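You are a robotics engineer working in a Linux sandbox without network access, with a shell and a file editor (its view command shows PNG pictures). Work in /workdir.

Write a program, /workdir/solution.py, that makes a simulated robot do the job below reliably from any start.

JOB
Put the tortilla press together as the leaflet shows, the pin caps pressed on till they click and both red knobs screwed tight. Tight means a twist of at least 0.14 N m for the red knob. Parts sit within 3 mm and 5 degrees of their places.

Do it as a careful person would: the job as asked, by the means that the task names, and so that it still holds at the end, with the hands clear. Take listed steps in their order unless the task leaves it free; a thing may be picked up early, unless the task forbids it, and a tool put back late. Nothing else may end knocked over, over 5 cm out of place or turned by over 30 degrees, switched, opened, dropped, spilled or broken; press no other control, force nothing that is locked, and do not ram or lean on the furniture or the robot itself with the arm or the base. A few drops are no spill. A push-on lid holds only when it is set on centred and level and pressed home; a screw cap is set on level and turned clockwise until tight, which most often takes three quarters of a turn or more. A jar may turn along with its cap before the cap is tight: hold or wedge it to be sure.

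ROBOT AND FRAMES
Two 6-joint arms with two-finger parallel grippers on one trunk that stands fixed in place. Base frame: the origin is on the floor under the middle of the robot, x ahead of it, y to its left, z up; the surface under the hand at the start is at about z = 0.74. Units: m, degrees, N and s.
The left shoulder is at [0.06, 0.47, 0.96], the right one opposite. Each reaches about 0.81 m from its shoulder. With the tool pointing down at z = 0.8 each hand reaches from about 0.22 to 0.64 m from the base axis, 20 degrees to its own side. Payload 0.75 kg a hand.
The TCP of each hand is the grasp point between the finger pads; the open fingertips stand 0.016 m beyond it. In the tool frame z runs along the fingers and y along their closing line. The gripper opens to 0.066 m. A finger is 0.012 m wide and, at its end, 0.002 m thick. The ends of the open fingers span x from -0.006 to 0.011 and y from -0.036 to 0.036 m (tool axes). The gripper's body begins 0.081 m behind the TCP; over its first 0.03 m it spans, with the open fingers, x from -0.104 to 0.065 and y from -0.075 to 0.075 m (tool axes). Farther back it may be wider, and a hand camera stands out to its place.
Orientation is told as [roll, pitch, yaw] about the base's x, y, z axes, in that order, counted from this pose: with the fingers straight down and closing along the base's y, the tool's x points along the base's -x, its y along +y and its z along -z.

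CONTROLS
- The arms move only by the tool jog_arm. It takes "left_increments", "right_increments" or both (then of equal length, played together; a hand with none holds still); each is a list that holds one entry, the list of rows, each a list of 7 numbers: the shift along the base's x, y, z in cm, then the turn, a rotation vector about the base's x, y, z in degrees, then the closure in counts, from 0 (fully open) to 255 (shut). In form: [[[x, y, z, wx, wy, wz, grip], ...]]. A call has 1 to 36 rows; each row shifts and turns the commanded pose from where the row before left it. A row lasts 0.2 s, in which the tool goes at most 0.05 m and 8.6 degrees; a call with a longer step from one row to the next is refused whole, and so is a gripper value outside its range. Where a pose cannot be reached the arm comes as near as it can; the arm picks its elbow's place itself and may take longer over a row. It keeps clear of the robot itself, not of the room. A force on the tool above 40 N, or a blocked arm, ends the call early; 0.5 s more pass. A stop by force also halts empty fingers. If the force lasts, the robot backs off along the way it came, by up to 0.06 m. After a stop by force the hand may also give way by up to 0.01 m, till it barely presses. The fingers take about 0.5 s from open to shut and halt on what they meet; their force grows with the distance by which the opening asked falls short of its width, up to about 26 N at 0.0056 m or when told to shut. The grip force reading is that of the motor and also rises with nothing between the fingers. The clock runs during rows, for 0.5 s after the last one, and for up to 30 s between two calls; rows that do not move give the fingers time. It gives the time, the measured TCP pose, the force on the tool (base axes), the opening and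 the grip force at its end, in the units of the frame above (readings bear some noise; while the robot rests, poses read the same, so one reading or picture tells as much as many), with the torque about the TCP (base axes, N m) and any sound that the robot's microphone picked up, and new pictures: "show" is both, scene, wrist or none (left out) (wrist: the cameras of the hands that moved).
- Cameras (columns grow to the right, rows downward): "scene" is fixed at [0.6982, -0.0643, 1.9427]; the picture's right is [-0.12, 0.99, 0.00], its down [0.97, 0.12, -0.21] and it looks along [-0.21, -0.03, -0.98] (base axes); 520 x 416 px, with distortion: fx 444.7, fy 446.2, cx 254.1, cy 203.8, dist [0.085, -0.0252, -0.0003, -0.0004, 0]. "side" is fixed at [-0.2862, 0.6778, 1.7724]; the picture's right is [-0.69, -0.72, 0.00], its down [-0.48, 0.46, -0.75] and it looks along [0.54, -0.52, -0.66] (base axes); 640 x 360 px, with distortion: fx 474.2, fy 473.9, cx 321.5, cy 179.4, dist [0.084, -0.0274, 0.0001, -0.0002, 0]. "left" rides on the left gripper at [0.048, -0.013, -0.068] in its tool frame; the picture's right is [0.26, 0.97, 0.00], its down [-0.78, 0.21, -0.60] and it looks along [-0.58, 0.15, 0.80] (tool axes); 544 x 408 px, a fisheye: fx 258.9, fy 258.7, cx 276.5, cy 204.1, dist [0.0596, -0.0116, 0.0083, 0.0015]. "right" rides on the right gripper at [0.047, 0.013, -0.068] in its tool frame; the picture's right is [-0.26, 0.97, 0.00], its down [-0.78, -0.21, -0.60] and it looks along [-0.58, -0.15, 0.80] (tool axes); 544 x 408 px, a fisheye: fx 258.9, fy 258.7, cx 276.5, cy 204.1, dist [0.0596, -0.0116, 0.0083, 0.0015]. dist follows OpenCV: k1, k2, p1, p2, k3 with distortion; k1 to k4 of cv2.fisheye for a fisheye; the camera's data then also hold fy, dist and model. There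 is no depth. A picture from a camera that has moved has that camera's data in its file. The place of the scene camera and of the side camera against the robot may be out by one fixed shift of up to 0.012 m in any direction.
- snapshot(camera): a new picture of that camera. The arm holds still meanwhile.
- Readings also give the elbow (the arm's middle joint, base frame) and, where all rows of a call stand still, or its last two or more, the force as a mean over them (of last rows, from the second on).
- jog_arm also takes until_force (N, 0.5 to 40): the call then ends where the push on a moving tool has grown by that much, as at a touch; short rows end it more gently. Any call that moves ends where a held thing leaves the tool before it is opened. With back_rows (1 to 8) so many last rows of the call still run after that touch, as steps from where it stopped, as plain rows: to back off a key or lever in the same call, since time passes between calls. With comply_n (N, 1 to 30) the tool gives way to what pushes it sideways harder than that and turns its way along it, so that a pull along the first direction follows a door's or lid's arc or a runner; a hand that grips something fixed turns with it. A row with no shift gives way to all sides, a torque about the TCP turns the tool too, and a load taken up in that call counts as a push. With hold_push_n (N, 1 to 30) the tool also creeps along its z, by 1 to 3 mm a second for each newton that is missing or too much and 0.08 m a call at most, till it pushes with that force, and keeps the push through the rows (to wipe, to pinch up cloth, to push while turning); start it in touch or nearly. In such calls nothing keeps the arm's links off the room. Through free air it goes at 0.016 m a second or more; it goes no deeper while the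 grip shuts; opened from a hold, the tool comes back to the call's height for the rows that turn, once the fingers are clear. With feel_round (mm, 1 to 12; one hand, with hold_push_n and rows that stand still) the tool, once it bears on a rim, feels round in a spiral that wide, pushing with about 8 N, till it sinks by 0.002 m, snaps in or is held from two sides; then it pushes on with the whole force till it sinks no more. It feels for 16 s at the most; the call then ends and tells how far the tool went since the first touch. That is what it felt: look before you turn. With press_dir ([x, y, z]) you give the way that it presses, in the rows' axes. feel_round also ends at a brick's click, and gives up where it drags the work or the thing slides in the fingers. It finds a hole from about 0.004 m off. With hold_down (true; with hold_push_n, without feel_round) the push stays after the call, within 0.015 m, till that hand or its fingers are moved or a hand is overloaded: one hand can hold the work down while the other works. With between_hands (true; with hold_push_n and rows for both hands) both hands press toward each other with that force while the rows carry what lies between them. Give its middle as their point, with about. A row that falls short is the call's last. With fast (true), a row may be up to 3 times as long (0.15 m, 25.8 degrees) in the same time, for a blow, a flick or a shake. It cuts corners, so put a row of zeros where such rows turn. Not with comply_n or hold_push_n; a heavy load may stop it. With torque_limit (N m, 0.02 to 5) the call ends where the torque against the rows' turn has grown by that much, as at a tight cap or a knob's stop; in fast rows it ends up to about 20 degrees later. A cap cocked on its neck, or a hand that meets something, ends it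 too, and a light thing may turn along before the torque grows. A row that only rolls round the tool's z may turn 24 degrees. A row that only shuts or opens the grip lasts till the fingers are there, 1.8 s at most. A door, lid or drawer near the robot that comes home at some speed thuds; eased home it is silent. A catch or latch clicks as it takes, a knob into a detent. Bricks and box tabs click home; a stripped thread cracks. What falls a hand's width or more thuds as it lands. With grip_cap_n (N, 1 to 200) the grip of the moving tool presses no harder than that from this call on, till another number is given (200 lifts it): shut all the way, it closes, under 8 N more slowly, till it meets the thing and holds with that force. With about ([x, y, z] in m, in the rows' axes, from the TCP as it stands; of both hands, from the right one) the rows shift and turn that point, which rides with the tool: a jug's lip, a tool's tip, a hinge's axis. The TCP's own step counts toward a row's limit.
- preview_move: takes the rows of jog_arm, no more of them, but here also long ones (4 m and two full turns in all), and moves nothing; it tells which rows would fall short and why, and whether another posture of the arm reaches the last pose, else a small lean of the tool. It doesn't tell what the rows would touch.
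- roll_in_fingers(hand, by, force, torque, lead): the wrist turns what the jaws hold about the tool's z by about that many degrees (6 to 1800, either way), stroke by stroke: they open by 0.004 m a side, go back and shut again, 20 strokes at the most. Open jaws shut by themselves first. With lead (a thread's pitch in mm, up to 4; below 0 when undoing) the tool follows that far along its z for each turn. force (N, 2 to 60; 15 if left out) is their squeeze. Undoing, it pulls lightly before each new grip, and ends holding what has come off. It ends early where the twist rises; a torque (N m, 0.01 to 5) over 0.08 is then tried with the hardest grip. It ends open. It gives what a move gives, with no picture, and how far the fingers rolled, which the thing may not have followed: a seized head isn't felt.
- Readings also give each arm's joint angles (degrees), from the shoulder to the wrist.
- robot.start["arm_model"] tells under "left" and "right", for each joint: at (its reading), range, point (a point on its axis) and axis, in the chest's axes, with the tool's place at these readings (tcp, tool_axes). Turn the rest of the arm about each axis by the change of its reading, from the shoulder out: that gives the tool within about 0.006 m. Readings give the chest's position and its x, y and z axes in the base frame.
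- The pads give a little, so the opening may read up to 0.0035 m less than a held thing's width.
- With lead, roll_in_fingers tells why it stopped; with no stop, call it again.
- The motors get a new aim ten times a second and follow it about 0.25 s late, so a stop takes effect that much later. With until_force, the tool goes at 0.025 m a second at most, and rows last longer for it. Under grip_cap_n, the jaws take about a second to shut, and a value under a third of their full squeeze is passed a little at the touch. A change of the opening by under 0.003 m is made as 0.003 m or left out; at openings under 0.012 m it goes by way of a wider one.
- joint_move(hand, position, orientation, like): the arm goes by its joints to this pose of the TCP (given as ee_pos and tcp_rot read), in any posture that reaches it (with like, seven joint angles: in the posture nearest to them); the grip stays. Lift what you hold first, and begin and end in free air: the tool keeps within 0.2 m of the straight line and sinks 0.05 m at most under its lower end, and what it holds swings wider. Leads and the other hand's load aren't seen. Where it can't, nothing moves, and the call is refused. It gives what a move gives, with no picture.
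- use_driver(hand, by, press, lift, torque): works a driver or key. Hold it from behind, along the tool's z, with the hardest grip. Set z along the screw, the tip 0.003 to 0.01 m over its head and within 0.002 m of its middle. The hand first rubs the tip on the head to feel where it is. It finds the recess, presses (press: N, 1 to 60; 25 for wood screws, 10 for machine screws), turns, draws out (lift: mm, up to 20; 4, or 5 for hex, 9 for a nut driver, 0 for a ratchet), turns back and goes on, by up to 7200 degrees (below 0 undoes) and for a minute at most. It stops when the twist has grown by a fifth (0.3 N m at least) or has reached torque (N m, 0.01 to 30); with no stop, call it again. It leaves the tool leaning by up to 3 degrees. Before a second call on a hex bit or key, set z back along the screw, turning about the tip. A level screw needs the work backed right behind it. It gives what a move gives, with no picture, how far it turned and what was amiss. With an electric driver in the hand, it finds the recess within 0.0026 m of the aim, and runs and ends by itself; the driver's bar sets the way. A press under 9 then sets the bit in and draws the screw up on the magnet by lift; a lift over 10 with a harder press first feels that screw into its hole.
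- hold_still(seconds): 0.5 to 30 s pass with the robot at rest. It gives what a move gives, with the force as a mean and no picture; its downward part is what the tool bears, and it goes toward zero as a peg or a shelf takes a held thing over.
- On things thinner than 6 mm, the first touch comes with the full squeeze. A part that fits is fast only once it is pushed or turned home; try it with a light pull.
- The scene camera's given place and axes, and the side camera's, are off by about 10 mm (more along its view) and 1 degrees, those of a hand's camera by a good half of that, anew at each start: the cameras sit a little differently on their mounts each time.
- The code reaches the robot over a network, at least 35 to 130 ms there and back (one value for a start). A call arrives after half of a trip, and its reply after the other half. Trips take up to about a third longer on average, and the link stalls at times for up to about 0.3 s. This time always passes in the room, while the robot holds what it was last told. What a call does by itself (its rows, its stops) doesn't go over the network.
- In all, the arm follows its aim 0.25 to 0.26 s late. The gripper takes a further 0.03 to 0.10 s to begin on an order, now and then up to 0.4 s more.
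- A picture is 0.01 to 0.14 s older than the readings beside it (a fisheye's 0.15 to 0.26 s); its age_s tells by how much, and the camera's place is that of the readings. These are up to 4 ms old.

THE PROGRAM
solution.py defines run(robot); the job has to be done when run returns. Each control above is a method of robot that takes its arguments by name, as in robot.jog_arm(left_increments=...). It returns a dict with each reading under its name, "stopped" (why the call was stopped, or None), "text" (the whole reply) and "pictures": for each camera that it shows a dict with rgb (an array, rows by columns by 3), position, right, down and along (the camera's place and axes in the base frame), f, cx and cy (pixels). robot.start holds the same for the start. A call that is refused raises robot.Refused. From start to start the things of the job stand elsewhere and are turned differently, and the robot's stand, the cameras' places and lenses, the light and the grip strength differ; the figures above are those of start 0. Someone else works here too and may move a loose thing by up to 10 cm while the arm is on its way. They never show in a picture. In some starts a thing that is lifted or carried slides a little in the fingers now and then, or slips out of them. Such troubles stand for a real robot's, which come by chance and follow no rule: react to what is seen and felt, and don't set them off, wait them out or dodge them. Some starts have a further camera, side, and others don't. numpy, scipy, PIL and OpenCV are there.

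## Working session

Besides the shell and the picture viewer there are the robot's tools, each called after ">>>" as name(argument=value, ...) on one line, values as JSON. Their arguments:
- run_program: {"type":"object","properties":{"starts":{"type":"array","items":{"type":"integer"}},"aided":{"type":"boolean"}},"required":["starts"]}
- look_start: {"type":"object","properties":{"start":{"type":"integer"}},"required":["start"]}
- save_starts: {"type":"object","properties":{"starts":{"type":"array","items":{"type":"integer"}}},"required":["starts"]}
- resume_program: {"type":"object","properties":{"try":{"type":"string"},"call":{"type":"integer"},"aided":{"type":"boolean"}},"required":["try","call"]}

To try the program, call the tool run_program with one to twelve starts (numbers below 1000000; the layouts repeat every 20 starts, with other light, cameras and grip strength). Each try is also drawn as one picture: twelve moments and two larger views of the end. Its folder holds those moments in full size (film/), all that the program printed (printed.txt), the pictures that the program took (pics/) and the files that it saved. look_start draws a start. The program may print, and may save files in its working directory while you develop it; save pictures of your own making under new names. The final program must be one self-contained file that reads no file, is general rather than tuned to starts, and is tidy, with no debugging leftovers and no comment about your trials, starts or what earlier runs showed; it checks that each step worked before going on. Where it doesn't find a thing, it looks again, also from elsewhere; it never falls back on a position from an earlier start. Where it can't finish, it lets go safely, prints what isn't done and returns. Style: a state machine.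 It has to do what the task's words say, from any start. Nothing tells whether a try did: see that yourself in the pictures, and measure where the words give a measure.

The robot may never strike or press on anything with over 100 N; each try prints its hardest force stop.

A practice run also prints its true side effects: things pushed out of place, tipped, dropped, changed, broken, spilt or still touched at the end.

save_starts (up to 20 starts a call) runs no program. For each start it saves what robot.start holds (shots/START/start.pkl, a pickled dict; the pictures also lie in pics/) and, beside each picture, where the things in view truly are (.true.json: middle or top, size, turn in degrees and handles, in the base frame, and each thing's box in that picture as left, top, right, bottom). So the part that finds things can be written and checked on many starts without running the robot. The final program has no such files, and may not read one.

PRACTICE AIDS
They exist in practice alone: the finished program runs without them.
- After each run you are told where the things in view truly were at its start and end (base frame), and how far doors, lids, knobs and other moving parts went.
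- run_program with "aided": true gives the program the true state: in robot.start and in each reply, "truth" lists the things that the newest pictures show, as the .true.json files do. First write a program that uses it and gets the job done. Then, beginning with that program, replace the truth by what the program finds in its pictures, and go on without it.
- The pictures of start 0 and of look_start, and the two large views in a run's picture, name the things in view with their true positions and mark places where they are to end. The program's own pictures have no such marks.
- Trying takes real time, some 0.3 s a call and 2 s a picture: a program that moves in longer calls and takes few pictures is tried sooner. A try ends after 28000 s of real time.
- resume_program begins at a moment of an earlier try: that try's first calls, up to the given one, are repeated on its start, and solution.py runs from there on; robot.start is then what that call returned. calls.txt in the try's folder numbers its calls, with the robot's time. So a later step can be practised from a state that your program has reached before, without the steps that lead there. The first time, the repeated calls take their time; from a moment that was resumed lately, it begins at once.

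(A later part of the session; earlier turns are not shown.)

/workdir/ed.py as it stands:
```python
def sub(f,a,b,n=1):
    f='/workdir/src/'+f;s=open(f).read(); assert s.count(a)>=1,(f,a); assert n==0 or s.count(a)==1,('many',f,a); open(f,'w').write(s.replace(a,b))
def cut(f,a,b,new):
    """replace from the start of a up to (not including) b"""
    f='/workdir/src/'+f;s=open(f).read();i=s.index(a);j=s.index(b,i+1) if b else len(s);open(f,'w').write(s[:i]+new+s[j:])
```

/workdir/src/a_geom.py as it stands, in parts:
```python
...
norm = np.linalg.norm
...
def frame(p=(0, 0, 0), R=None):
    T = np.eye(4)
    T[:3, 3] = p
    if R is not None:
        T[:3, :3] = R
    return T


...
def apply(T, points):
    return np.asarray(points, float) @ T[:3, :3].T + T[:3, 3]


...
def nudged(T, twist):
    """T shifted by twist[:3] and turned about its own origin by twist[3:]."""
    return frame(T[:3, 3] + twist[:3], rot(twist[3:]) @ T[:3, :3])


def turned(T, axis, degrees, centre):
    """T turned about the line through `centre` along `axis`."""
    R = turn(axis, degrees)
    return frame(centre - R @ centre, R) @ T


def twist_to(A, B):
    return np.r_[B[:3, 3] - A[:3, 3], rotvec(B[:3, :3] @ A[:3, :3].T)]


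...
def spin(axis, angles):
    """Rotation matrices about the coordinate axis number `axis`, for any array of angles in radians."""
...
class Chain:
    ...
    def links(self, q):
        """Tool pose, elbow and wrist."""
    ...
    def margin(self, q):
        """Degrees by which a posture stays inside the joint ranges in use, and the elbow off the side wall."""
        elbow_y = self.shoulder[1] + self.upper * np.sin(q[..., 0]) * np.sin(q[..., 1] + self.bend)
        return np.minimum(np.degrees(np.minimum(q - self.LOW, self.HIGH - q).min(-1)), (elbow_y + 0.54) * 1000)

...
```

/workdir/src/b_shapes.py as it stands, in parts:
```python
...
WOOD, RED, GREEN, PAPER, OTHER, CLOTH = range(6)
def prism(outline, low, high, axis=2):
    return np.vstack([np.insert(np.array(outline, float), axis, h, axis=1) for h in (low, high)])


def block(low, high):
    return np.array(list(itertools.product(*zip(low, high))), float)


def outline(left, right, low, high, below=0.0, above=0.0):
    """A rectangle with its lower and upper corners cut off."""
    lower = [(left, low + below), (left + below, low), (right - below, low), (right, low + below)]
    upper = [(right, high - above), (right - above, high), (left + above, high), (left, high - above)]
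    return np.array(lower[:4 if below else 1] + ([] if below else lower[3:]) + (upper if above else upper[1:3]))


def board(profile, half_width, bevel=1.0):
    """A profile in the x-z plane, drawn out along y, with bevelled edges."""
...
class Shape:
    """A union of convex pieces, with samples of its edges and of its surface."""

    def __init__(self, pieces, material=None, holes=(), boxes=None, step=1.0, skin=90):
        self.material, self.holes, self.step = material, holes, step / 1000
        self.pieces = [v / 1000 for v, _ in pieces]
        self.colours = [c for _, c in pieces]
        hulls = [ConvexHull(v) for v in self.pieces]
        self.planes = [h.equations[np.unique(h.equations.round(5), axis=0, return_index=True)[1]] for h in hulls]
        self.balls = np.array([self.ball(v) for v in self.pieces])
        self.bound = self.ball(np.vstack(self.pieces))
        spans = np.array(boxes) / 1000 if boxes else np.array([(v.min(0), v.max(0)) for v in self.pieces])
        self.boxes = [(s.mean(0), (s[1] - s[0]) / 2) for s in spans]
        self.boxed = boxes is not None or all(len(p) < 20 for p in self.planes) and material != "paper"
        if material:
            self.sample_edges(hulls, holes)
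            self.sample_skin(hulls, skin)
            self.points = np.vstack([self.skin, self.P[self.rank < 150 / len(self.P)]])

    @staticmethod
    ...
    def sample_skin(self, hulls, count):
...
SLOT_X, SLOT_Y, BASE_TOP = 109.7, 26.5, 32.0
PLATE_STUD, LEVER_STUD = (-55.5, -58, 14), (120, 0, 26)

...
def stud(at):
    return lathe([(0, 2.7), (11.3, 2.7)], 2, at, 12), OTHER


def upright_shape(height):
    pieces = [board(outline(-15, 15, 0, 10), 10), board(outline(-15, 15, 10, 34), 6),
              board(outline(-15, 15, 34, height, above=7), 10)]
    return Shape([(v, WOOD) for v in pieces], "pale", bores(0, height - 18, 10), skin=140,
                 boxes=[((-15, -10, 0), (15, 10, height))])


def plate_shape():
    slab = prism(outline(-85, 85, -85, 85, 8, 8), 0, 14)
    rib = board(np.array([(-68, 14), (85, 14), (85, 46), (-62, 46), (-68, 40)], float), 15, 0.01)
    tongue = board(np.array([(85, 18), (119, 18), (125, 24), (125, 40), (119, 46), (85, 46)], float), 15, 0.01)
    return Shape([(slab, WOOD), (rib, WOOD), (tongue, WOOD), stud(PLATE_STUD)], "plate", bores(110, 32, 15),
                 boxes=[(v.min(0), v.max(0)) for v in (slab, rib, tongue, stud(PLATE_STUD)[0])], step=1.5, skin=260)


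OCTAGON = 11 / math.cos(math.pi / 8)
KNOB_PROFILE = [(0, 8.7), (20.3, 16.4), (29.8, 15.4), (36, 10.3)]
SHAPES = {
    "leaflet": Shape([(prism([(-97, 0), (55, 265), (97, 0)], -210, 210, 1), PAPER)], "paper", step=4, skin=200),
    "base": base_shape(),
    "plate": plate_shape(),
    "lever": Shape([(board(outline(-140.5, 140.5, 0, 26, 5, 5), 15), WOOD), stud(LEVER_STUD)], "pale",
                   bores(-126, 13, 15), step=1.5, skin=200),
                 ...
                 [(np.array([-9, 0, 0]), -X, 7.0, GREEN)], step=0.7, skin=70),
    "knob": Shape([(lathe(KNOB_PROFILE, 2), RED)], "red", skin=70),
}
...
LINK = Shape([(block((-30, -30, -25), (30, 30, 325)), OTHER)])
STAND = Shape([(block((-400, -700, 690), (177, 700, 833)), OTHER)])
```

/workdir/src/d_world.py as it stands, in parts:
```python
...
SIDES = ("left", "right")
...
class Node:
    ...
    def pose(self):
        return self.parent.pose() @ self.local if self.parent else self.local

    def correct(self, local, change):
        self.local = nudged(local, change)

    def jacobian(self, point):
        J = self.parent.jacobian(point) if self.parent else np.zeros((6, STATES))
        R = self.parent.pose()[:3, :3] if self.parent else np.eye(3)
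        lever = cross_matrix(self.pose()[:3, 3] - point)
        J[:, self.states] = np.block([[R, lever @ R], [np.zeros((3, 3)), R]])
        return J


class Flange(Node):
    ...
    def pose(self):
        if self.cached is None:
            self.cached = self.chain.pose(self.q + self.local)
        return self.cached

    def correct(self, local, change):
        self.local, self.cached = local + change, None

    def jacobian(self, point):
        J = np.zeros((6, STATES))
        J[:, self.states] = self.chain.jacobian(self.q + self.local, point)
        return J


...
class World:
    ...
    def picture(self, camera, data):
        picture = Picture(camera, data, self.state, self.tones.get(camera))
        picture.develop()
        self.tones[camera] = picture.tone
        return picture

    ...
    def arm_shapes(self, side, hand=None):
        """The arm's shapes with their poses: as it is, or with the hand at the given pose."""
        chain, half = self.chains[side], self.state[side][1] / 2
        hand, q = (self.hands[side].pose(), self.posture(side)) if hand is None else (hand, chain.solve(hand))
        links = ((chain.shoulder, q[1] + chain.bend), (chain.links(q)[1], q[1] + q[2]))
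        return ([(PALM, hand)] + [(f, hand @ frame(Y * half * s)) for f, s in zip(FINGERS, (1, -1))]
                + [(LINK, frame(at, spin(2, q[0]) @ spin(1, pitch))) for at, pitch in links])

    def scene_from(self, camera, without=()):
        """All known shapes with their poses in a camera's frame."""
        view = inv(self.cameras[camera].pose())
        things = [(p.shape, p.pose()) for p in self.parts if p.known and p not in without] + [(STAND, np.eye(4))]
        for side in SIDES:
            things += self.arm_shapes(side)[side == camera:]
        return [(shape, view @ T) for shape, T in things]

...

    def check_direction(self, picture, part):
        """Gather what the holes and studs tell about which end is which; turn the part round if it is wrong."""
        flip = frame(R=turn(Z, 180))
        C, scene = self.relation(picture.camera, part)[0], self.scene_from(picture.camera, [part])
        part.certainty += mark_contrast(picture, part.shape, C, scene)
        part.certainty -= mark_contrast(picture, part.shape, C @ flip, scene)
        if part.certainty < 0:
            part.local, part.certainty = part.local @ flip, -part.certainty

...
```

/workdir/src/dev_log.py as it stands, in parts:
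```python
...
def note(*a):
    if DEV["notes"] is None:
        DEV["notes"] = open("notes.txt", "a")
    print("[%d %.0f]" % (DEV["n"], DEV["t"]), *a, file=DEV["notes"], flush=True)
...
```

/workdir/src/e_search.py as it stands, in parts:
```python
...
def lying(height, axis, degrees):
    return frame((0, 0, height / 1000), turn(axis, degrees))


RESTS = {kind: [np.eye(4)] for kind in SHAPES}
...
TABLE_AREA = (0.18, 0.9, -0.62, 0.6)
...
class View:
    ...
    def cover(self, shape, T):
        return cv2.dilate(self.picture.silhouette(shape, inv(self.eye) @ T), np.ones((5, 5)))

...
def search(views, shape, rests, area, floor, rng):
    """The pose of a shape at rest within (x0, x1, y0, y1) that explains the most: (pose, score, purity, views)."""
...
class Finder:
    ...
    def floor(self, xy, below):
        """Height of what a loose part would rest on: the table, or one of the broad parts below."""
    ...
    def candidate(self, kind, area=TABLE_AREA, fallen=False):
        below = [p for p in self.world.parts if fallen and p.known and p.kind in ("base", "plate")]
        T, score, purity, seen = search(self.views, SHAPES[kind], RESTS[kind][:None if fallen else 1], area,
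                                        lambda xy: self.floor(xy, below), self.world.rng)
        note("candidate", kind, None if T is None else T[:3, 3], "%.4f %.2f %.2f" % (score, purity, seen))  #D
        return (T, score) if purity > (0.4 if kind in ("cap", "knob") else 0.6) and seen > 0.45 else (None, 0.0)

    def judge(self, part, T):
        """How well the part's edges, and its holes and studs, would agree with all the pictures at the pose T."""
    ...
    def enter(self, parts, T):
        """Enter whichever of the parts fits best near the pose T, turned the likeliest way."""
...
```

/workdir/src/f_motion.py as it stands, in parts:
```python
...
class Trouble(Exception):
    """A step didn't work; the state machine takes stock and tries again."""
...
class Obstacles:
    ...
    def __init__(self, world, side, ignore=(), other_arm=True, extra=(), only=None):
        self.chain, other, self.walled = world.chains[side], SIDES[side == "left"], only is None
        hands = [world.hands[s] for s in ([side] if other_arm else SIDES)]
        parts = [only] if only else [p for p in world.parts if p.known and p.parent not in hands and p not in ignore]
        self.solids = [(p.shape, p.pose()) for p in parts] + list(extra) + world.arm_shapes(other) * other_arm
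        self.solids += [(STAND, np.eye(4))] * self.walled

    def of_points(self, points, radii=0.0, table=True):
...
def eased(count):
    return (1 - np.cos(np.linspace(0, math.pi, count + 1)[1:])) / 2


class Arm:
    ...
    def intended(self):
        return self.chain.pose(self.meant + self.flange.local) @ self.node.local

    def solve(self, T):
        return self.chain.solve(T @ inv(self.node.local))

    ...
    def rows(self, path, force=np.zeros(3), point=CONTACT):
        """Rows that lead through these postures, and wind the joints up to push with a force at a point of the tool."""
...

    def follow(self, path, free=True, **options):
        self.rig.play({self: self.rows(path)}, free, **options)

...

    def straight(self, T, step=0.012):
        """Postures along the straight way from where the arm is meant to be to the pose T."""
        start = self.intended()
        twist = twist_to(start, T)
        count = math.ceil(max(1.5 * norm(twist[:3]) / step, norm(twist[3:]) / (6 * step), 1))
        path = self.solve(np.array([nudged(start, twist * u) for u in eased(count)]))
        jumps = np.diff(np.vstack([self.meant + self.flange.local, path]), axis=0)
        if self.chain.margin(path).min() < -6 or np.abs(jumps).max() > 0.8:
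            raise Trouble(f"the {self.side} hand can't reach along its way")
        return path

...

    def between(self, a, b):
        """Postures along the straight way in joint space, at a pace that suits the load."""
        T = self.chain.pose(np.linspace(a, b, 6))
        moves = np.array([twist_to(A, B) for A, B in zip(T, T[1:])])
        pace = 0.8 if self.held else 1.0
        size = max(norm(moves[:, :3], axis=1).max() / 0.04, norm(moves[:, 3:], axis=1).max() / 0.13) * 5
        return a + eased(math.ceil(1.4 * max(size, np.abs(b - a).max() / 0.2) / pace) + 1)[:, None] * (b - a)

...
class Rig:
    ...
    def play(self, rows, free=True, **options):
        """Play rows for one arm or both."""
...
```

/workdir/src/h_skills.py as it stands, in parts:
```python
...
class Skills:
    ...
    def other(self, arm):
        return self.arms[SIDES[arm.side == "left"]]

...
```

```bash
cd /workdir; cat src/e_search.py; cat src/a_geom.py
```

```text
# ---------------------------------------------------------------- finding parts

def lying(height, axis, degrees):
    return frame((0, 0, height / 1000), turn(axis, degrees))


RESTS = {kind: [np.eye(4)] for kind in SHAPES}
RESTS["cap"] = [lying(11, X, 0), lying(9, Y, 90), lying(9, Y, -90)]
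RESTS["pin"] = [lying(10.6, Y, 3.8)]
RESTS["knob"] += [lying(14, Y, 105), lying(36, Y, 180)]
RESTS["lever"] += [lying(15, X, 90), lying(15, X, -90)]
for name in ("tall", "short"):
    RESTS[name] += [lying(10, X, 90), lying(15, Y, 90)]
PIN_PLACES = [frame((-0.046, y, 0.021)) for y in (0.028, -0.028)]
TABLE_AREA = (0.18, 0.9, -0.62, 0.6)
TABLE_TOP = Shape([(block((x, y, -1), (x + 195, y + 230, 0)), OTHER)
                   for x in range(160, 930, 195) for y in range(-630, 700, 230)])


class View:
    """What speaks for and against a part of each colour at each pixel, leaving out what is explained already."""

    def __init__(self, world, picture):
        world.set_state(picture.state)
        self.picture, self.eye = picture, world.cameras[picture.camera].pose()
        self.known = picture.valid * self.cover(TABLE_TOP, frame(Z * TABLE))
        for side in SIDES:
            for shape, T in world.arm_shapes(side):
                if side != picture.camera or shape in FINGERS:
                    self.known *= 1 - self.cover(shape, T)
        maps = picture.maps
        self.against = np.maximum.reduce([maps[CLOTH]] + [0.5 * m for m in maps[:OTHER]])
        self.claims = [m.copy() for m in maps[:OTHER]]
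        for part in world.parts:
            if part.known:
                self.explain(part.shape, part.pose())

    def cover(self, shape, T):
        return cv2.dilate(self.picture.silhouette(shape, inv(self.eye) @ T), np.ones((5, 5)))

    def explain(self, shape, T):
        free = 1 - self.cover(shape, T)
        self.against = self.against * free
        for colour in range(OTHER) if PAPER in shape.colours else {WOOD, *shape.colours} - {OTHER}:
            self.claims[colour] *= free

    def votes(self, colour):
        claim = self.claims[colour]
        return (claim - self.against * (1 - claim)) * self.known


def evidence(views, shape, rest, spots, count=None):
    """For each (x, y, z, yaw): the area that the shape would explain in all views, less what speaks against it,
    the area that is judged at all, and the area that it would cover."""
    spin_z = spin(2, spots[:, 3]).astype(np.float32).swapaxes(1, 2)
    points = apply(rest, shape.skin[:count]).astype(np.float32) @ spin_z + spots[:, None, :3].astype(np.float32)
    areas = (shape.skin_area[:count] @ rest[:3, :3].T).astype(np.float32) @ spin_z
    colours, total = shape.skin_colour[:count], np.zeros((3, len(spots)))
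    for view in views:
        eye = view.eye.astype(np.float32)
        sight = points - eye[:3, 3]
        facing = np.maximum(-np.einsum("nmk,nmk->nm", areas, sight), 0) / np.sqrt(np.einsum("nmk,nmk->nm", sight, sight))
        uv = view.picture.project(sight @ eye[:3, :3])
        for colour in set(colours) - {OTHER}:
            mine = colours == colour
            votes = sample(view.maps[colour], uv[:, mine])
            total[0] += np.sum(votes * facing[:, mine], 1)
            total[1] += np.sum(np.abs(votes) * facing[:, mine], 1)
        total[2] += facing.sum(1) / len(views)
    return total


def search(views, shape, rests, area, floor, rng):
    """The pose of a shape at rest within (x0, x1, y0, y1) that explains the most: (pose, score, purity, views)."""
    for view in views:
        view.maps = {c: view.votes(c) for c in set(shape.colours) - {OTHER}}
    size = min(max(shape.bound[3] / 8, 0.005), 0.015)
    grid = np.stack(np.meshgrid(np.arange(*area[:2], size), np.arange(*area[2:], size)), -1)
    best, colour = (None, 0.0, 0.0, 0.0), shape.colours[0]
    for rest in rests:
        middle = apply(rest, np.median(shape.skin[shape.skin_colour == colour], 0))
        rest = shifted(rest, -middle * (1, 1, 0))
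        seeds = np.dstack([grid, floor(grid) + middle[2]])
        votes = sum(sample(v.maps[colour], v.picture.project(apply(inv(v.eye), seeds))) for v in views)
        seeds = seeds[votes > min(0.6, 0.4 * votes.max() + 0.1)] - Z * middle[2]
        if not len(seeds):
            continue
        turns = int(np.clip(9000 / len(seeds), 3, 24))
        spots = np.c_[np.repeat(seeds, turns, 0), spread(turns * len(seeds)) * 2 * math.pi][rng.permutation(turns * len(seeds))[:12000]]
        spots = spots[np.argsort(-evidence(views, shape, rest, spots, 24)[0])[:60]]
        spots = np.vstack([spots + (0, 0, 0, k * math.pi / 2) for k in range(4)])
        for scale in (1.0, 0.6, 0.35, 0.2, 0.0):
            score, judged, covered = evidence(views, shape, rest, spots)
            top = np.argsort(-score)[:16]
            if scale:
                noise = rng.normal(size=(240, 4)) * (size, size, 0, min(0.5, 2 * size / shape.bound[3])) * scale
                spots = np.vstack([spots[top], np.repeat(spots[top], 15, 0) + noise])
        k = top[0]
        if score[k] > best[1]:
            best = (frame(spots[k, :3], spin(2, spots[k, 3])) @ rest, score[k], score[k] / judged[k], judged[k] / covered[k])
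    return best


class Finder:
    """Finds parts in a set of pictures and enters them in the world."""

    TURNS = {"plate": (0, 90, 180, 270), "tall": (0, 45, 90, 135), "short": (0, 45, 90, 135), "cap": (0, 90, 180, 270)}

    def __init__(self, world, pictures):
        self.world, self.pictures, self.now = world, pictures, world.state
        for picture in pictures:
            picture.develop()
        self.renew()

    def renew(self):
        self.views = [View(self.world, p) for p in self.pictures]
        self.world.set_state(self.now)

    def each_picture(self):
        for picture in self.pictures:
            self.world.set_state(picture.state)
            yield picture
        self.world.set_state(self.now)

    def floor(self, xy, below):
        """Height of what a loose part would rest on: the table, or one of the broad parts below."""
        height = np.full(xy.shape[:-1], TABLE)
        for part in below:
            T, (centre, half) = part.pose(), part.shape.boxes[0]
            over = np.all(np.abs((xy - T[:2, 3]) @ T[:2, :2]) < (0.13 if part.kind == "base" else half[0], half[1]), -1)
            height = np.where(over, np.maximum(height, T[2, 3] + centre[2] + half[2]), height)
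        return height

    def candidate(self, kind, area=TABLE_AREA, fallen=False):
        below = [p for p in self.world.parts if fallen and p.known and p.kind in ("base", "plate")]
        T, score, purity, seen = search(self.views, SHAPES[kind], RESTS[kind][:None if fallen else 1], area,
                                        lambda xy: self.floor(xy, below), self.world.rng)
        note("candidate", kind, None if T is None else T[:3, 3], "%.4f %.2f %.2f" % (score, purity, seen))  #D
        return (T, score) if purity > (0.4 if kind in ("cap", "knob") else 0.6) and seen > 0.45 else (None, 0.0)

    def judge(self, part, T):
        """How well the part's edges, and its holes and studs, would agree with all the pictures at the pose T."""
        world, total = self.world, np.zeros(2)
        turning = float(np.clip(0.5 / part.shape.bound[3], 3, 10))
        world.put(part, None, T, sigmas((3, 3, 0.4), (0.3, 0.3, 0.01 if part.kind == "knob" else turning)))
        for picture in self.each_picture():
            edges = world.measure(picture, part)
            if edges:
                total += edges.score, mark_contrast(picture, part.shape, edges.pose, world.scene_from(picture.camera, [part]))
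        part.known = False
        return total

    def enter(self, parts, T):
        """Enter whichever of the parts fits best near the pose T, turned the likeliest way."""
        options = []
        for part in parts:
            middle = apply(T, part.shape.bound[:3] * (part.kind != "plate"))
            options += [(part, turned(T, Z, a, middle)) for a in self.TURNS.get(part.kind, (0,))]
        part, T = max(options, key=lambda option: self.judge(*option) @ (1, 40))
        self.judge(part, T)
        part.known, part.certainty = True, 0.0
        self.refine([part])
        for view in self.views:
            view.explain(part.shape, part.pose())
        return part

    def refine(self, parts):
        for picture in self.each_picture():
            self.world.observe(picture, parts, trust=True)

    def calibrate(self, base):
        """Learn the offsets of the arms and cameras from the base. A false first fit would mislead the later ones,
        so each picture of a camera goes first once, and the order that explains the most edges counts."""
        world = self.world
        for camera in ("scene", *SIDES):
            own, start, results = [p for p in self.pictures if p.camera == camera], world.save(), []
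            for first in range(len(own)):
                world.restore(start)
                fits = []
                for picture in own[first:] + own[:first]:
                    world.set_state(picture.state)
                    fits += world.observe(picture, [base], trust=True).values()
                results.append((sum(edges.score for edges in fits if edges.taken), world.save()))
            note("calibrate", camera, [round(r[0]) for r in results])  #D
            world.restore(max(results, key=lambda result: result[0])[1])
        world.set_state(self.now)

    def find(self, kinds, area=TABLE_AREA, fallen=False):
        """Find as many of the missing parts of these look-alike kinds as the pictures show."""
        while True:
            missing = list({p.kind: p for p in self.world.parts if p.kind in kinds and not p.known}.values())
            T = max([self.candidate(p.kind, area, fallen) for p in missing], key=lambda c: c[1], default=[None])[0]
            if T is None:
                return
            self.enter(missing, T)

    def find_pins_on_rest(self):
        rest = self.world.of_kind("rest")[0]
        for pin in self.world.of_kind("pin"):
            if rest.known and not pin.known:
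                places = [rest.pose() @ frame(R=turn(Z, a)) @ place for a in (0, 180) for place in PIN_PLACES]
                for view in self.views:
                    view.maps = {GREEN: view.votes(GREEN), WOOD: np.zeros_like(view.known)}
                spots = np.array([(*T[:3, 3], math.radians(heading(T[:3, 0]))) for T in places])
                score, judged, _ = evidence(self.views, pin.shape, np.eye(4), spots)
                if score.max() > 1e-4 and score.max() > 0.3 * judged[np.argmax(score)]:
                    self.enter([pin], places[np.argmax(score)])

    def find_all(self, area=TABLE_AREA, fallen=False):
        for kinds in ("leaflet", "base", "plate", "lever", "rest", "knob", "pin", "tall short", "knob", "cap"):
            if kinds == "pin":
                self.find_pins_on_rest()
            self.find(kinds.split(), area, fallen)


import itertools
import math

import cv2
import numpy as np
from scipy.spatial import ConvexHull
from scipy.spatial.transform import Rotation

# ---------------------------------------------------------------- geometry

TABLE = 0.74
X, Y, Z = np.eye(3)
TOOL_DOWN = np.diag([-1.0, 1.0, -1.0])
norm = np.linalg.norm


def unit(v):
    return v / (norm(v, axis=-1, keepdims=True) + 1e-12)


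def rot(vec):
    """Rotation matrix of a rotation vector in radians."""
    return cv2.Rodrigues(np.asarray(vec, float))[0]


def turn(axis, degrees):
    return rot(axis * math.radians(degrees))


def rotvec(R):
    return Rotation.from_matrix(R).as_rotvec()


def frame(p=(0, 0, 0), R=None):
    T = np.eye(4)
    T[:3, 3] = p
    if R is not None:
        T[:3, :3] = R
    return T


def flat(x, y, yaw, z=TABLE):
    return frame((x, y, z), turn(Z, yaw))


def inv(T):
    return frame(-T[:3, :3].T @ T[:3, 3], T[:3, :3].T)


def apply(T, points):
    return np.asarray(points, float) @ T[:3, :3].T + T[:3, 3]


def shifted(T, d):
    return frame(T[:3, 3] + d, T[:3, :3])


def nudged(T, twist):
    """T shifted by twist[:3] and turned about its own origin by twist[3:]."""
    return frame(T[:3, 3] + twist[:3], rot(twist[3:]) @ T[:3, :3])


def turned(T, axis, degrees, centre):
    """T turned about the line through `centre` along `axis`."""
    R = turn(axis, degrees)
    return frame(centre - R @ centre, R) @ T


def twist_to(A, B):
    return np.r_[B[:3, 3] - A[:3, 3], rotvec(B[:3, :3] @ A[:3, :3].T)]


def angle(A, B):
    return math.degrees(norm(twist_to(A, B)[3:]))


def heading(v):
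    return math.degrees(math.atan2(v[1], v[0]))


def wrap(degrees, period=360.0):
    return (degrees + period / 2) % period - period / 2


def tool_axes(yaw, lean=0.0, side_lean=0.0):
    """Fingers down, then leaning toward the heading `yaw` and to the left of it."""
    return turn(Z, yaw) @ turn(X, side_lean) @ turn(Y, -lean) @ TOOL_DOWN


def spin(axis, angles):
    """Rotation matrices about the coordinate axis number `axis`, for any array of angles in radians."""
    R = np.zeros(np.shape(angles) + (3, 3))
    i, j = (axis + 1) % 3, (axis + 2) % 3
    R[..., axis, axis] = 1
    R[..., i, i] = R[..., j, j] = np.cos(angles)
    R[..., j, i] = np.sin(angles)
    R[..., i, j] = -R[..., j, i]
    return R


class Chain:
    """Kinematics of one arm: waist, shoulder, elbow and a spherical wrist. Takes arrays of postures, in radians."""

    LOW, HIGH = np.radians([-130, -70, 24, -160, 12, -165]), np.radians([130, 65, 160, 160, 118, 165])
    STIFFNESS = np.array([62, 280, 150, 115, 140, 100])

    def __init__(self, model, chest):
        points = np.array(model["point"])[[0, 1, 3, 4, 5, 6]] + chest
        mirror = np.sign(model["axis"][0][2])
        self.signs = np.array([mirror, 1, 1, mirror, 1, mirror])
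        self.shoulder = points[1]
        upper = points[2] - points[1]
        self.upper = norm(upper)
        reach = upper[:2] @ unit(points[4, :2] - points[1, :2])
        self.bend = math.atan2(reach, upper[2]) - math.radians(model["at"][1])
        self.fore = norm(points[4] - points[2])
        self.hand = norm(np.array(model["tcp"]) + chest - points[4])

    def read(self, angles, tool):
        """The posture that best agrees with the rounded readings of the joints and of the tool."""
        q = np.radians(np.array(angles)[[0, 1, 3, 4, 5, 6]]) * self.signs
        weights = np.array([6, 6, 6, 1, 1, 1])
        J = self.jacobian(q, tool[:3, 3]) * weights[:, None]
        return q + np.linalg.solve(J.T @ J + np.eye(6), J.T @ (twist_to(self.pose(q), tool) * weights))

    def links(self, q):
        """Tool pose, elbow and wrist."""
        waist = spin(2, q[..., 0])
        elbow = self.shoulder + (waist @ spin(1, q[..., 1] + self.bend))[..., 2] * self.upper
        forearm = waist @ spin(1, q[..., 1] + q[..., 2])
        wrist = elbow + forearm[..., 2] * self.fore
        T = np.tile(np.eye(4), q.shape[:-1] + (1, 1))
        T[..., :3, :3] = forearm @ spin(2, q[..., 3]) @ spin(1, q[..., 4]) @ spin(2, q[..., 5])
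        T[..., :3, 3] = wrist + T[..., :3, 2] * self.hand
        return T, elbow, wrist

    def pose(self, q):
        return self.links(q)[0]

    def jacobian(self, q, point):
        T, elbow, wrist = self.links(q)
        across, forearm = spin(2, q[0])[:, 1], unit(wrist - elbow)
        axes = np.array([Z, across, across, forearm, rot(forearm * q[3]) @ across, T[:3, 2]])
        arms = point - np.array([self.shoulder, self.shoulder, elbow, wrist, wrist, wrist])
        return np.vstack([np.cross(axes, arms).T, axes.T])

    def solve(self, T):
        """Joint angles with the elbow up; the elbow is straight where the pose is out of reach."""
        w = T[..., :3, 3] - T[..., :3, 2] * self.hand - self.shoulder
        cos = np.clip((np.sum(w * w, -1) - self.upper ** 2 - self.fore ** 2) / (2 * self.upper * self.fore), -1, 1)
        knee = np.arccos(cos)
        rise = np.arctan2(self.fore * np.sin(knee), self.upper + self.fore * cos)
        q1, q3 = np.arctan2(w[..., 1], w[..., 0]), knee + self.bend
        q2 = np.arctan2(np.hypot(w[..., 0], w[..., 1]), w[..., 2]) - rise - self.bend
        W = np.swapaxes(spin(2, q1) @ spin(1, q2 + q3), -1, -2) @ T[..., :3, :3]
        return np.stack([q1, q2, q3, np.arctan2(W[..., 1, 2], W[..., 0, 2]), np.arccos(np.clip(W[..., 2, 2], -1, 1)),
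                         np.arctan2(W[..., 2, 1], -W[..., 2, 0])], -1)

    def margin(self, q):
        """Degrees by which a posture stays inside the joint ranges in use, and the elbow off the side wall."""
        elbow_y = self.shoulder[1] + self.upper * np.sin(q[..., 0]) * np.sin(q[..., 1] + self.bend)
        return np.minimum(np.degrees(np.minimum(q - self.LOW, self.HIGH - q).min(-1)), (elbow_y + 0.54) * 1000)

    def droop(self, q):
        """How far the joints give under the arm's weight, and half the width of their friction bands."""
        forearm = self.fore * math.sin(q[1] + q[2])
        reach = self.upper * math.sin(q[1] + self.bend) + forearm
        return (np.radians([0, 2.3 * reach, 2.0 * forearm, 0, 0.15, -0.1]),
                np.radians([0.16, 0.25 + 1.15 * abs(reach), 0.42, 0.17, 0.2, 0.17]))
```

```bash
cd /workdir; grep -n "smooth" src/c_vision.py; sed -n '/def silhouette/,/^def /p' src/c_vision.py; cat dry.py; cat src/dev_log.py
```

```text
24:        """Work out the smoothed picture and how much each pixel looks like each colour."""
114:        use = (rim | ((np.maximum(a, b) < -0.12) & ~shape.smooth)) & (shape.rank < length / spacing)
119:        along = np.where(shape.smooth[use, None], unit(np.cross(out, sight[use])), shape.T[use])
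    def silhouette(self, shape, C):
        mask = np.zeros(self.raw.shape[:2], np.uint8)
        for piece in shape.pieces:
            if len(piece) < 40:
                piece = np.vstack([(piece[:, None] * w + piece * (1 - w)).reshape(-1, 3) for w in (0.25, 0.5)])
            uv = self.project(apply(C, piece)).astype(np.float32)
            if not np.all(np.abs(uv - self.size / 2) < self.size * 0.62, 1).any():
                continue
            cv2.fillConvexPoly(mask, np.round(cv2.convexHull(uv) * 8).astype(np.int32), 1, shift=3)
        return mask


def cast_all(scene, rays):
"""dry.py starts... : state machine against a kinematic mock with perfect sight"""
exec(open('/workdir/dev.py').read())
def dev_checkpoint(job,state):
    job.trace.append(state[:5] if state!='take_stock' else '')
    if VERB[0]:print('==',state,'%.0f'%job.rig.robot.t)
def dev_trouble():
    print('   TROUBLE',J.seat and J.seat.name,traceback.format_exc().strip().split("\n")[-1], [f.name for f in traceback.extract_tb(sys.exc_info()[2])])
class Mock:
    class Refused(Exception):pass
    def __init__(s,n):
        s.start=pickle.load(open('/workdir/shots/%d/start.pkl'%n,'rb'));s.t=0;s.r=dict(s.start);s.aim={};s.q={};s.w={k:0.066 for k in SIDES};s.rolled=0;s.pics=0;s.hold={k:0.02 for k in SIDES}
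    def out(s,**k):
        for side,q in s.q.items():
            c=J.world.chains[side];T=c.pose(q);a=np.degrees(q*c.signs)
            s.r[side+'_joint angles']=[a[0],a[1],0,*a[2:]];s.r[side+'_ee_pos']=T[:3,3];s.r[side+'_tcp_rot']=Rotation.from_matrix(T[:3,:3]@TOOL_DOWN).as_euler('xyz',degrees=True)
            s.r[side+'_opening']=s.w[side];s.r[side+'_wrist_torque']=[0,0,0.05+min(0.4,max(0,s.rolled-2160)*0.04)]
        return dict(s.r,time=s.t,stopped=None,**k)
    def joint_move(s,hand,position,orientation):
        T=frame(position,Rotation.from_euler('xyz',orientation,degrees=True).as_matrix()@TOOL_DOWN);s.aim[hand]=T;c=J.world.chains[hand];q=c.solve(T);s.q[hand]=q+c.droop(q)[0];s.t+=3;return s.out()
    def jog_arm(s,**k):
        heard=None
        for side in SIDES:
            c=J.world.chains[side];arm=J.arms[side]
            for r in k.get(side+'_increments',[[]])[0]:
                assert norm(r[:3])<5 and norm(r[3:6])<8.6,r
                s.aim[side]=nudged(s.aim[side],np.r_[np.array(r[:3])/100,np.radians(r[3:6])]);q=c.solve(s.aim[side]);sag,band=c.droop(q)
                old=s.q[side];q=q-arm.strain+sag;s.q[side]=np.clip(old,q-band,q+band)
                s.w[side]=max(0.066*(1-r[6]/255),s.hold[side] if r[6]==255 else 0)
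                if r[6]==255 and J.seat and J.seat.kind=='knob' and J.seat.part and not arm.held:s.rolled+=math.degrees(s.q[side][5]-old[5])
                if np.abs(arm.strain).max()>0.03 and len(k)>1 and 'right_increments' in k and 'left_increments' in k:heard='snap'
        s.t+=0.7+0.2*max(len(v[0]) for a,v in k.items() if a.endswith('ments'));return s.out(heard=heard)
class Dry(Job):
    def survey(s):
        W=s.world;s.rig.unfold()
        if s.base.known:return 'take_stock'
        for k,T in truth(s.n):
            if k=='leaflet':continue
            p=next(p for p in W.of_kind(k) if not p.known);W.put(p,None,T,sigmas(1,1))
        W.put(W.parts[0],None,flat(max(0.77,apply(s.base.pose(),s.base.shape.P)[:,0].max()+0.13),-0.07,0),sigmas(1,1));s.rig.robot.t+=40
        return 'take_stock'
    def look(s,*c):
        s.rig.robot.t+=1.2;s.rig.robot.pics+=len(c);return {p for p in s.world.parts if p.known}
    def reach_for(s,arm,part,grasp,*a,**k):
        s.rig.robot.hold[arm.side]=grasp.width-0.002;s.rig.robot.rolled=0;return super().reach_for(arm,part,grasp,*a,**k)
    def take(s):
        s.trace.append('(%s %s%s)'%(s.move.part.kind,s.move.side[0],'' if s.move.mounts else '*'));return super().take()
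    def drag(s):
        s.trace.append('(DRAG %s %s)'%(s.move.part.kind,s.move.side[0]));return super().drag()
if __name__=='__main__':
  args=sys.argv[1:]
  if 'v' in args:VERB[0]=1;args.remove('v')
  for n in map(int,args):
    t=time.time();R=Mock(n%20);J=Dry(R);J.n=n%20;J.trace=[];J.world.rng=J.planner.rng=np.random.default_rng(n//20)
    try:J.run()
    except Exception:traceback.print_exc()
    print(n,'sim %.0f pics %d cpu %.0f'%(R.t,R.pics,time.time()-t),' '.join(x for x in J.trace if x[:1]=='(' or x in('regri','searc','recov','check','surve')),flush=True)


# ---- development only
import pickle, time, os, io, zlib, traceback, json
np.set_printoptions(precision=3, suppress=True, linewidth=220)
DEV = {"t": 0.0, "n": 0, "pic": 0, "notes": None}
def note(*a):
    if DEV["notes"] is None:
        DEV["notes"] = open("notes.txt", "a")
    print("[%d %.0f]" % (DEV["n"], DEV["t"]), *a, file=DEV["notes"], flush=True)
class Logged:
    def __init__(s, robot):
        s._r = robot; s.start = robot.start; s.Refused = robot.Refused; s.f = open("log.pkl", "wb"); s._put("start", {}, robot.start)
    def _put(s, name, k, d):
        e = {a: b for a, b in d.items() if a != "pictures"}
        DEV["t"] = d.get("time", DEV["t"])
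        job = DEV.get("job")
        extra = {a.side: (a.aim, a.meant) for a in job.arms.values()} if job else None
        pickle.dump((name, k, e, extra, DEV["n"]), s.f); s.f.flush()
        if d.get("stopped"): note("STOPPED", d["stopped"])
        odd = [l for l in d.get("text", "").split("\n") if not l.startswith(("time:", "left", "right", "chest", "hardest", "stops so far"))]
        if odd and name != "snapshot" and name != "start": note("TEXT", odd)
    def __getattr__(s, name):
        def f(**k):
            d = getattr(s._r, name)(**k); DEV["n"] += 1; s._put(name, k, d); return d
        return f
def _named():
    G = globals(); m = {}
    for k, v in G.items():
        if isinstance(v, (type, Shape)) and getattr(v, "__module__", None) == G.get("__name__"): m["g:" + k] = v
    for k, v in SHAPES.items(): m["s:" + k] = v
    return m
def dev_dumps(o):
    ids = {id(v): k for k, v in _named().items()}; b = io.BytesIO()
    class P(pickle.Pickler):
        def persistent_id(s, x):
            if isinstance(x, Logged): return "robot"
            if isinstance(x, Picture): return "none"
            return ids.get(id(x))
    P(b).dump(o); return b.getvalue()
def dev_loads(data, robot=None):
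    m = _named(); m["robot"] = robot; m["none"] = None
    class U(pickle.Unpickler):
        def persistent_load(s, k): return m[k]
    return U(io.BytesIO(data)).load()
def dev_checkpoint(job, state):
    os.makedirs("ck", exist_ok=True); note("== STATE", state)
    open("ck/%04d.pkl" % DEV["n"], "wb").write(dev_dumps((job, state, DEV["t"], DEV["n"], DEV["pic"])))
def dev_trouble():
    note("TROUBLE", traceback.format_exc().strip().split("\n")[-1], [f.name for f in traceback.extract_tb(__import__("sys").exc_info()[2])])
def dev_before(world):
    return dev_dumps(world)
def dev_draw(pic, fits, sc=1.5):
    im = cv2.resize((255 * (pic.raw[:, :, ::-1] / 255.) ** 0.7).astype(np.uint8), None, fx=sc, fy=sc, interpolation=cv2.INTER_CUBIC)
    for p, e in fits.items():
        uv = pic.project(apply(e.pose, e.points))
        for u, g, s in zip(uv, e.good, e.strong):
            c = ((0, 255, 0) if s else (255, 255, 0)) if g > 0.3 else ((0, 0, 255) if s else (255, 0, 255))
            cv2.circle(im, (int((u[0] + .5) * sc), int((u[1] + .5) * sc)), 1 if sc > 1.2 else 0, c, -1)
        c = uv.mean(0); cv2.putText(im, "%s %.2f s%.1f" % (p.kind, e.quality, e.surprise), (int(c[0] * sc) - 30, max(12, int(uv[:, 1].min() * sc) - 4)), 0, 0.4, (255, 255, 255) if e.taken else (0, 0, 255), 1)
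    return im
def dev_overlay(world, pic, fits, before):
    os.makedirs("ov", exist_ok=True); DEV["pic"] += 1
    name = "ov/%04d_%s" % (DEV["n"], pic.camera)
    meta = dict(f=pic.focal[0], fy=pic.focal[1], cx=pic.centre[0], cy=pic.centre[1], dist=pic.dist, model="fisheye" if pic.fisheye else "x", rgb=cv2.imencode(".png", pic.raw, [cv2.IMWRITE_PNG_COMPRESSION, 1])[1])
    pickle.dump((zlib.compress(before, 1), pic.camera, meta), open(name + ".pkl", "wb"))
    note("look", pic.camera, " ".join("%s%s:%.2f/%.0f/%.1f" % ("" if e.taken else "!", p.kind, e.quality, e.support, e.surprise) for p, e in fits.items() if e.support >= 10 and (pic.camera != "scene" or not e.taken)))
def dev_run(robot):
    robot = Logged(robot); state = "survey"
    if robot.start["time"] > 0:
        cands = [dev_loads(open("/workdir/runs/%s/ck/%04d.pkl" % (l.split()[0], int(l.split()[1])), "rb").read(), robot) for l in open("/workdir/resume.txt") if l.strip()]
        job, state, t, DEV["n"], DEV["pic"] = min(cands, key=lambda c: abs(c[2] - robot.start["time"]))
        note("resumed", t, robot.start["time"])
        old = job.world.state; job.world.set_state(job.world.read_state(robot.start))
        note("drift", [np.degrees(old[s][0] - job.world.state[s][0]) for s in SIDES])
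    else:
        job = Job(robot)
    DEV["job"] = job
    try:
        if robot.start["time"] > 0 and os.path.exists("/workdir/resume.py"):
            env = dict(globals(), job=job, state=state, robot_time=robot.start["time"]); exec(open("/workdir/resume.py").read(), env); state = env["state"]
        job.run(state)
    except Exception:
        note(traceback.format_exc()); print(traceback.format_exc()[-700:])
    note("final", [(p.kind, p.pose()[:3, 3].round(4).tolist()) for p in job.world.parts if p.known])
def dev_pose(seat, part):
    R = seat.host.pose()[:3, :3]
    t = twist_to(seat.goal(part, 0.0), part.pose()).reshape(2, 3) @ R * [[1000], [57.3]]
    return "at %s rot %s lead %s" % (t[0].round(1), t[1].round(1), (seat.offset(part, seat.lead) * 1000).round(1))
```

```bash
cd /workdir; cat > p1.py <<'EOF'
from ed import *
# ---- shapes
f='b_shapes.py'
sub(f,'boxes=None, step=1.0, skin=90):','boxes=None, step=1.0, skin=90, rounded=False):')
sub(f,'''            self.sample_skin(hulls, skin)
''','''            self.sample_skin(hulls, skin)
            self.smooth |= rounded
''')
sub(f,'PLATE_STUD, LEVER_STUD = (-55.5, -58, 14), (120, 0, 26)','PLATE_STUD, LEVER_STUD = np.array([-55.5, -58, 16]), np.array([120, 0, 26])')
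sub(f,'[(0, 2.7), (11.3, 2.7)]','[(0, 2.7), (12, 2.7)]')
sub(f,'''board(outline(-15, 15, 0, 10), 10), board(outline(-15, 15, 10, 34), 6),
              board(outline(-15, 15, 34, height, above=7), 10)]''','''board(outline(-15, 15, 0, 11), 10), board(outline(-15, 15, 11, 33), 6),
              board(outline(-15, 15, 33, height, above=6), 10)]''')
cut(f,'    slab = prism(','    return Shape([(slab','''    slab = prism(outline(-85, 85, -85, 85, 8, 8), 0, 16)
    rib = prism([(-68, 16), (85, 16), (85, 46), (-62, 46), (-68, 40)], -15, 15, 1)
    tongue = prism([(85, 18.5), (119, 18.5), (125, 24.5), (125, 40), (119, 46), (85, 46)], -15, 15, 1)
''')
sub(f,'[(0, 8.7), (20.3, 16.4), (29.8, 15.4), (36, 10.3)]','[(0, 10), (19.8, 16.7), (29.8, 15.4), (36, 10.3)]')
sub(f,'board(outline(-140.5, 140.5, 0, 26, 5, 5), 15)','prism(outline(-140.5, 140.5, 0, 26, 6, 6), -15, 15, 1)')
sub(f,'"red", skin=70),','"red", skin=70, rounded=True),')
sub(f,'''STAND = Shape([(block((-400, -700, 690), (177, 700, 833)), OTHER)])
''','''STAND = Shape([(block((-400, -700, 690), (177, 700, 833)), OTHER)])
SHELF = Shape([(block((630, 220, 1190), (930, 800, 1330)), OTHER)])
ROOM = [(STAND, np.eye(4)), (SHELF, np.eye(4))]
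BERTHS = {kind: Shape([(block((-19, -14, 0), (19, 14, height + 4)), OTHER)]) for kind, height in (("tall", 110), ("short", 82))}
''')
# ---- world
f='d_world.py'
sub(f,'p not in without] + [(STAND, np.eye(4))]','p not in without] + ROOM')
sub(f,'''    def check_direction(self, picture, part):''','''    def stands_level(self, part, other):
        """Learn that a held part has been set on the table on which the other part lies."""
        point = part.pose()[:3, 3]
        h = (part.jacobian(point) - other.jacobian(point))[2]
        gain = self.P @ h / (h @ self.P @ h + 0.0001 ** 2)
        change = gain * (other.pose()[2, 3] - point[2])
        for node in self.nodes:
            node.correct(node.local, change[node.states])
        self.P -= np.outer(gain, h @ self.P)

    def check_direction(self, picture, part):''')
# ---- search
f='e_search.py'
sub(f,'''RESTS["knob"] += [lying(14, Y, 105), lying(36, Y, 180)]
RESTS["lever"] += [lying(15, X, 90), lying(15, X, -90)]
''','''RESTS["knob"] += [lying(14, Y, 105)]
''')
sub(f,'''        for side in SIDES:
            for shape, T in world.arm_shapes(side):
                if side != picture.camera''','''        if picture.camera not in SIDES:
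            self.known *= 1 - self.cover(SHELF, np.eye(4))
        for side in SIDES:
            for shape, T in world.arm_shapes(side):
                if side != picture.camera''')
cut(f,'    def candidate(self','    def judge(self','''    def candidate(self, kind, area=TABLE_AREA, fallen=False, rests=None):
        below = [p for p in self.world.parts if fallen and p.known and p.kind in ("base", "plate")]
        T, score, purity, seen = search(self.views, SHAPES[kind], rests or RESTS[kind][:None if fallen else 1], area,
                                        lambda xy: self.floor(xy, below), self.world.rng)
        note("candidate", kind, None if T is None else T[:3, 3], "%.4f %.2f %.2f" % (score, purity, seen))  #D
        return (T, score) if purity > (0.4 if kind in ("cap", "knob") else 0.6) and seen > 0.45 else (None, 0.0)

''')
cut(f,'    def enter(self','        self.judge(part, T)\n        part.known, part.cert','''    def enter(self, guesses):
        """Enter the best of these guesses (part, pose, whether at its ordinary rest), turned the likeliest way."""
        options = []
        for part, T, ordinary in guesses:
            middle = apply(T, part.shape.bound[:3] * (part.kind != "plate"))
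            turns = self.TURNS.get(part.kind, (0,)) if ordinary else (0, 180)
            options += [(part, turned(T, Z, a, middle), 1.25 if ordinary else 1.0) for a in turns]
        part, T, _ = max(options, key=lambda option: self.judge(*option[:2]) @ (1, 40) * option[2])
''')
cut(f,'            T = max([self.candidate','    def find_pins_on_rest','''            found = [(p, *self.candidate(p.kind, area, fallen)) for p in missing]
            part, T, _ = max(found, key=lambda c: c[2], default=[None] * 3)
            if T is None:
                return
            guesses = [(p, T, True) for p in missing]
            if fallen and len(RESTS[part.kind]) > 1:
                x, y, _ = apply(T, part.shape.bound[:3])
                spot = x - 0.03, x + 0.03, y - 0.03, y + 0.03
                nearby = [(p, self.candidate(p.kind, spot, True, [rest])[0], k == 0) for p in missing for k, rest in enumerate(RESTS[p.kind])]
                guesses = [guess for guess in nearby if guess[1] is not None] or guesses
            self.enter(guesses)

''')
sub(f,'self.enter([pin], places[np.argmax(score)])','self.enter([(pin, places[np.argmax(score)], True)])')
# ---- geometry
f='a_geom.py'
sub(f,'the elbow is straight where the pose is out of reach','the elbow is nearly straight where the pose is out of reach')
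sub(f,'(2 * self.upper * self.fore), -1, 1)','(2 * self.upper * self.fore), -1, 0.995)')
sub(f,'''    def droop(self, q):''','''    def moment(self, q, load):
        """Torque on the shoulder while the hand carries the plate with its middle at `load` in the tool's frame."""
        T, _, wrist = self.links(q)
        middle = T[..., :3, 3] + np.einsum("...ij,...j->...i", T[..., :3, :3], load)
        ahead = spin(2, q[..., 0])[..., 0]
        return np.sum((16.9 * (wrist - self.shoulder) + 10.5 * (middle - self.shoulder)) * ahead, -1) + 1.2

    def droop(self, q):''')
# ---- motion
f='f_motion.py'
sub(f,'''        self.solids = [(p.shape, p.pose()) for p in parts] + list(extra) + world.arm_shapes(other) * other_arm
        self.solids += [(STAND, np.eye(4))] * self.walled
''','''        self.solids = [(p.shape if p.parent else BERTHS.get(p.kind, p.shape), p.pose()) for p in parts]
        self.solids += list(extra) + world.arm_shapes(other) * other_arm + ROOM * self.walled
''')
cut(f,'    def straight(self','    def between(self','''    def straight(self, T, step=0.012, strict=True):
        """Postures along the straight way from where the arm is meant to be to the pose T."""
        start, posture = self.intended(), self.meant + self.flange.local
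        twist = twist_to(start, T)
        count = math.ceil(max(1.5 * norm(twist[:3]) / step, norm(twist[3:]) / (6 * step), 1))
        path = self.solve(np.array([nudged(start, twist * u) for u in eased(count)]))
        smooth = np.cumprod(np.abs(np.diff(np.vstack([posture, path]), axis=0)).max(1) < 0.8).astype(bool)
        if strict and (self.chain.margin(path).min() < min(-6, self.chain.margin(posture) - 1) or not smooth.all()):
            raise Trouble(f"the {self.side} hand can't reach along its way")
        return path[smooth] if smooth.any() else posture[None]

    def line(self, T, step=0.012, free=True, strict=True):
        self.follow(self.straight(T, step, strict), free)

    def error(self, T, point=np.zeros(3), slack=np.zeros(3)):
        """How far a point in the tool's frame is from where the pose T puts it; along `slack` it matters less."""
        miss = apply(T, point) - apply(self.pose(), point)
        return norm(miss - 0.65 * (miss @ slack) * slack) + 0.04 * norm(twist_to(self.pose(), T)[3:])

    def settle(self, T, tolerance=0.001, point=np.zeros(3), slack=np.zeros(3), tries=4):
        """Correct until a point in the tool's frame is where the pose T puts it."""
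        for _ in range(tries):
            if self.error(T, point, slack) < tolerance:
                break
            if self.error(T, point) > 0.03:
                raise Trouble(f"the {self.side} hand is held up")
            self.line(T)
        note("settled", self.side, _, "%.1f" % (self.error(T, point, slack) * 1000))  #D

''')
sub(f,'''    def follow(self, path, free=True, **options):
        self.rig.play({self: self.rows(path)}, free, **options)''','''    def follow(self, path, free=True):
        self.rig.play({self: self.rows(path)}, free)''')
EOF
python3 p1.py; cat build.py
```

```text
import glob,sys
final='final' in sys.argv
s=''.join(open(f).read() for f in sorted(glob.glob('/workdir/src/[a-z]_*.py')))
if final: s=''.join(l for l in s.splitlines(True) if not l.rstrip().endswith('#D'))
else: s+=open('/workdir/src/dev_log.py').read()
compile(s,'solution.py','exec');open('/workdir/solution.py','w').write(s);print(len(s.splitlines()),'lines')
```

```bash
cd /workdir; ls runs | tail -12; for r in runs/023*; do echo $r; grep -n "gripped cap" $r/notes.txt | head -3; done
```

```text
021_start16
022_start16
023_start0
023_start1
023_start2
023_start3
023_start4
023_start5
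023_start6
023_start7
023_start8
023_start9
runs/023_start0
489:[459 770] gripped cap 21.3 force 26.6
698:[646 1068] gripped cap 21.3 force 26.5
runs/023_start1
484:[470 730] gripped cap 21.3 force 33.0
533:[516 801] gripped cap 21.3 force 32.6
586:[568 882] gripped cap 21.3 force 32.9
runs/023_start2
runs/023_start3
508:[519 816] gripped cap 21.4 force 22.9
780:[756 1226] gripped cap 21.4 force 22.8
804:[778 1262] gripped cap 21.4 force 22.8
runs/023_start4
464:[422 669] gripped cap 21.2 force 33.2
runs/023_start5
362:[327 492] gripped cap 21.4 force 32.9
569:[499 790] gripped cap 21.4 force 33.3
runs/023_start6
runs/023_start7
runs/023_start8
runs/023_start9
475:[486 763] gripped cap 21.4 force 29.0
```

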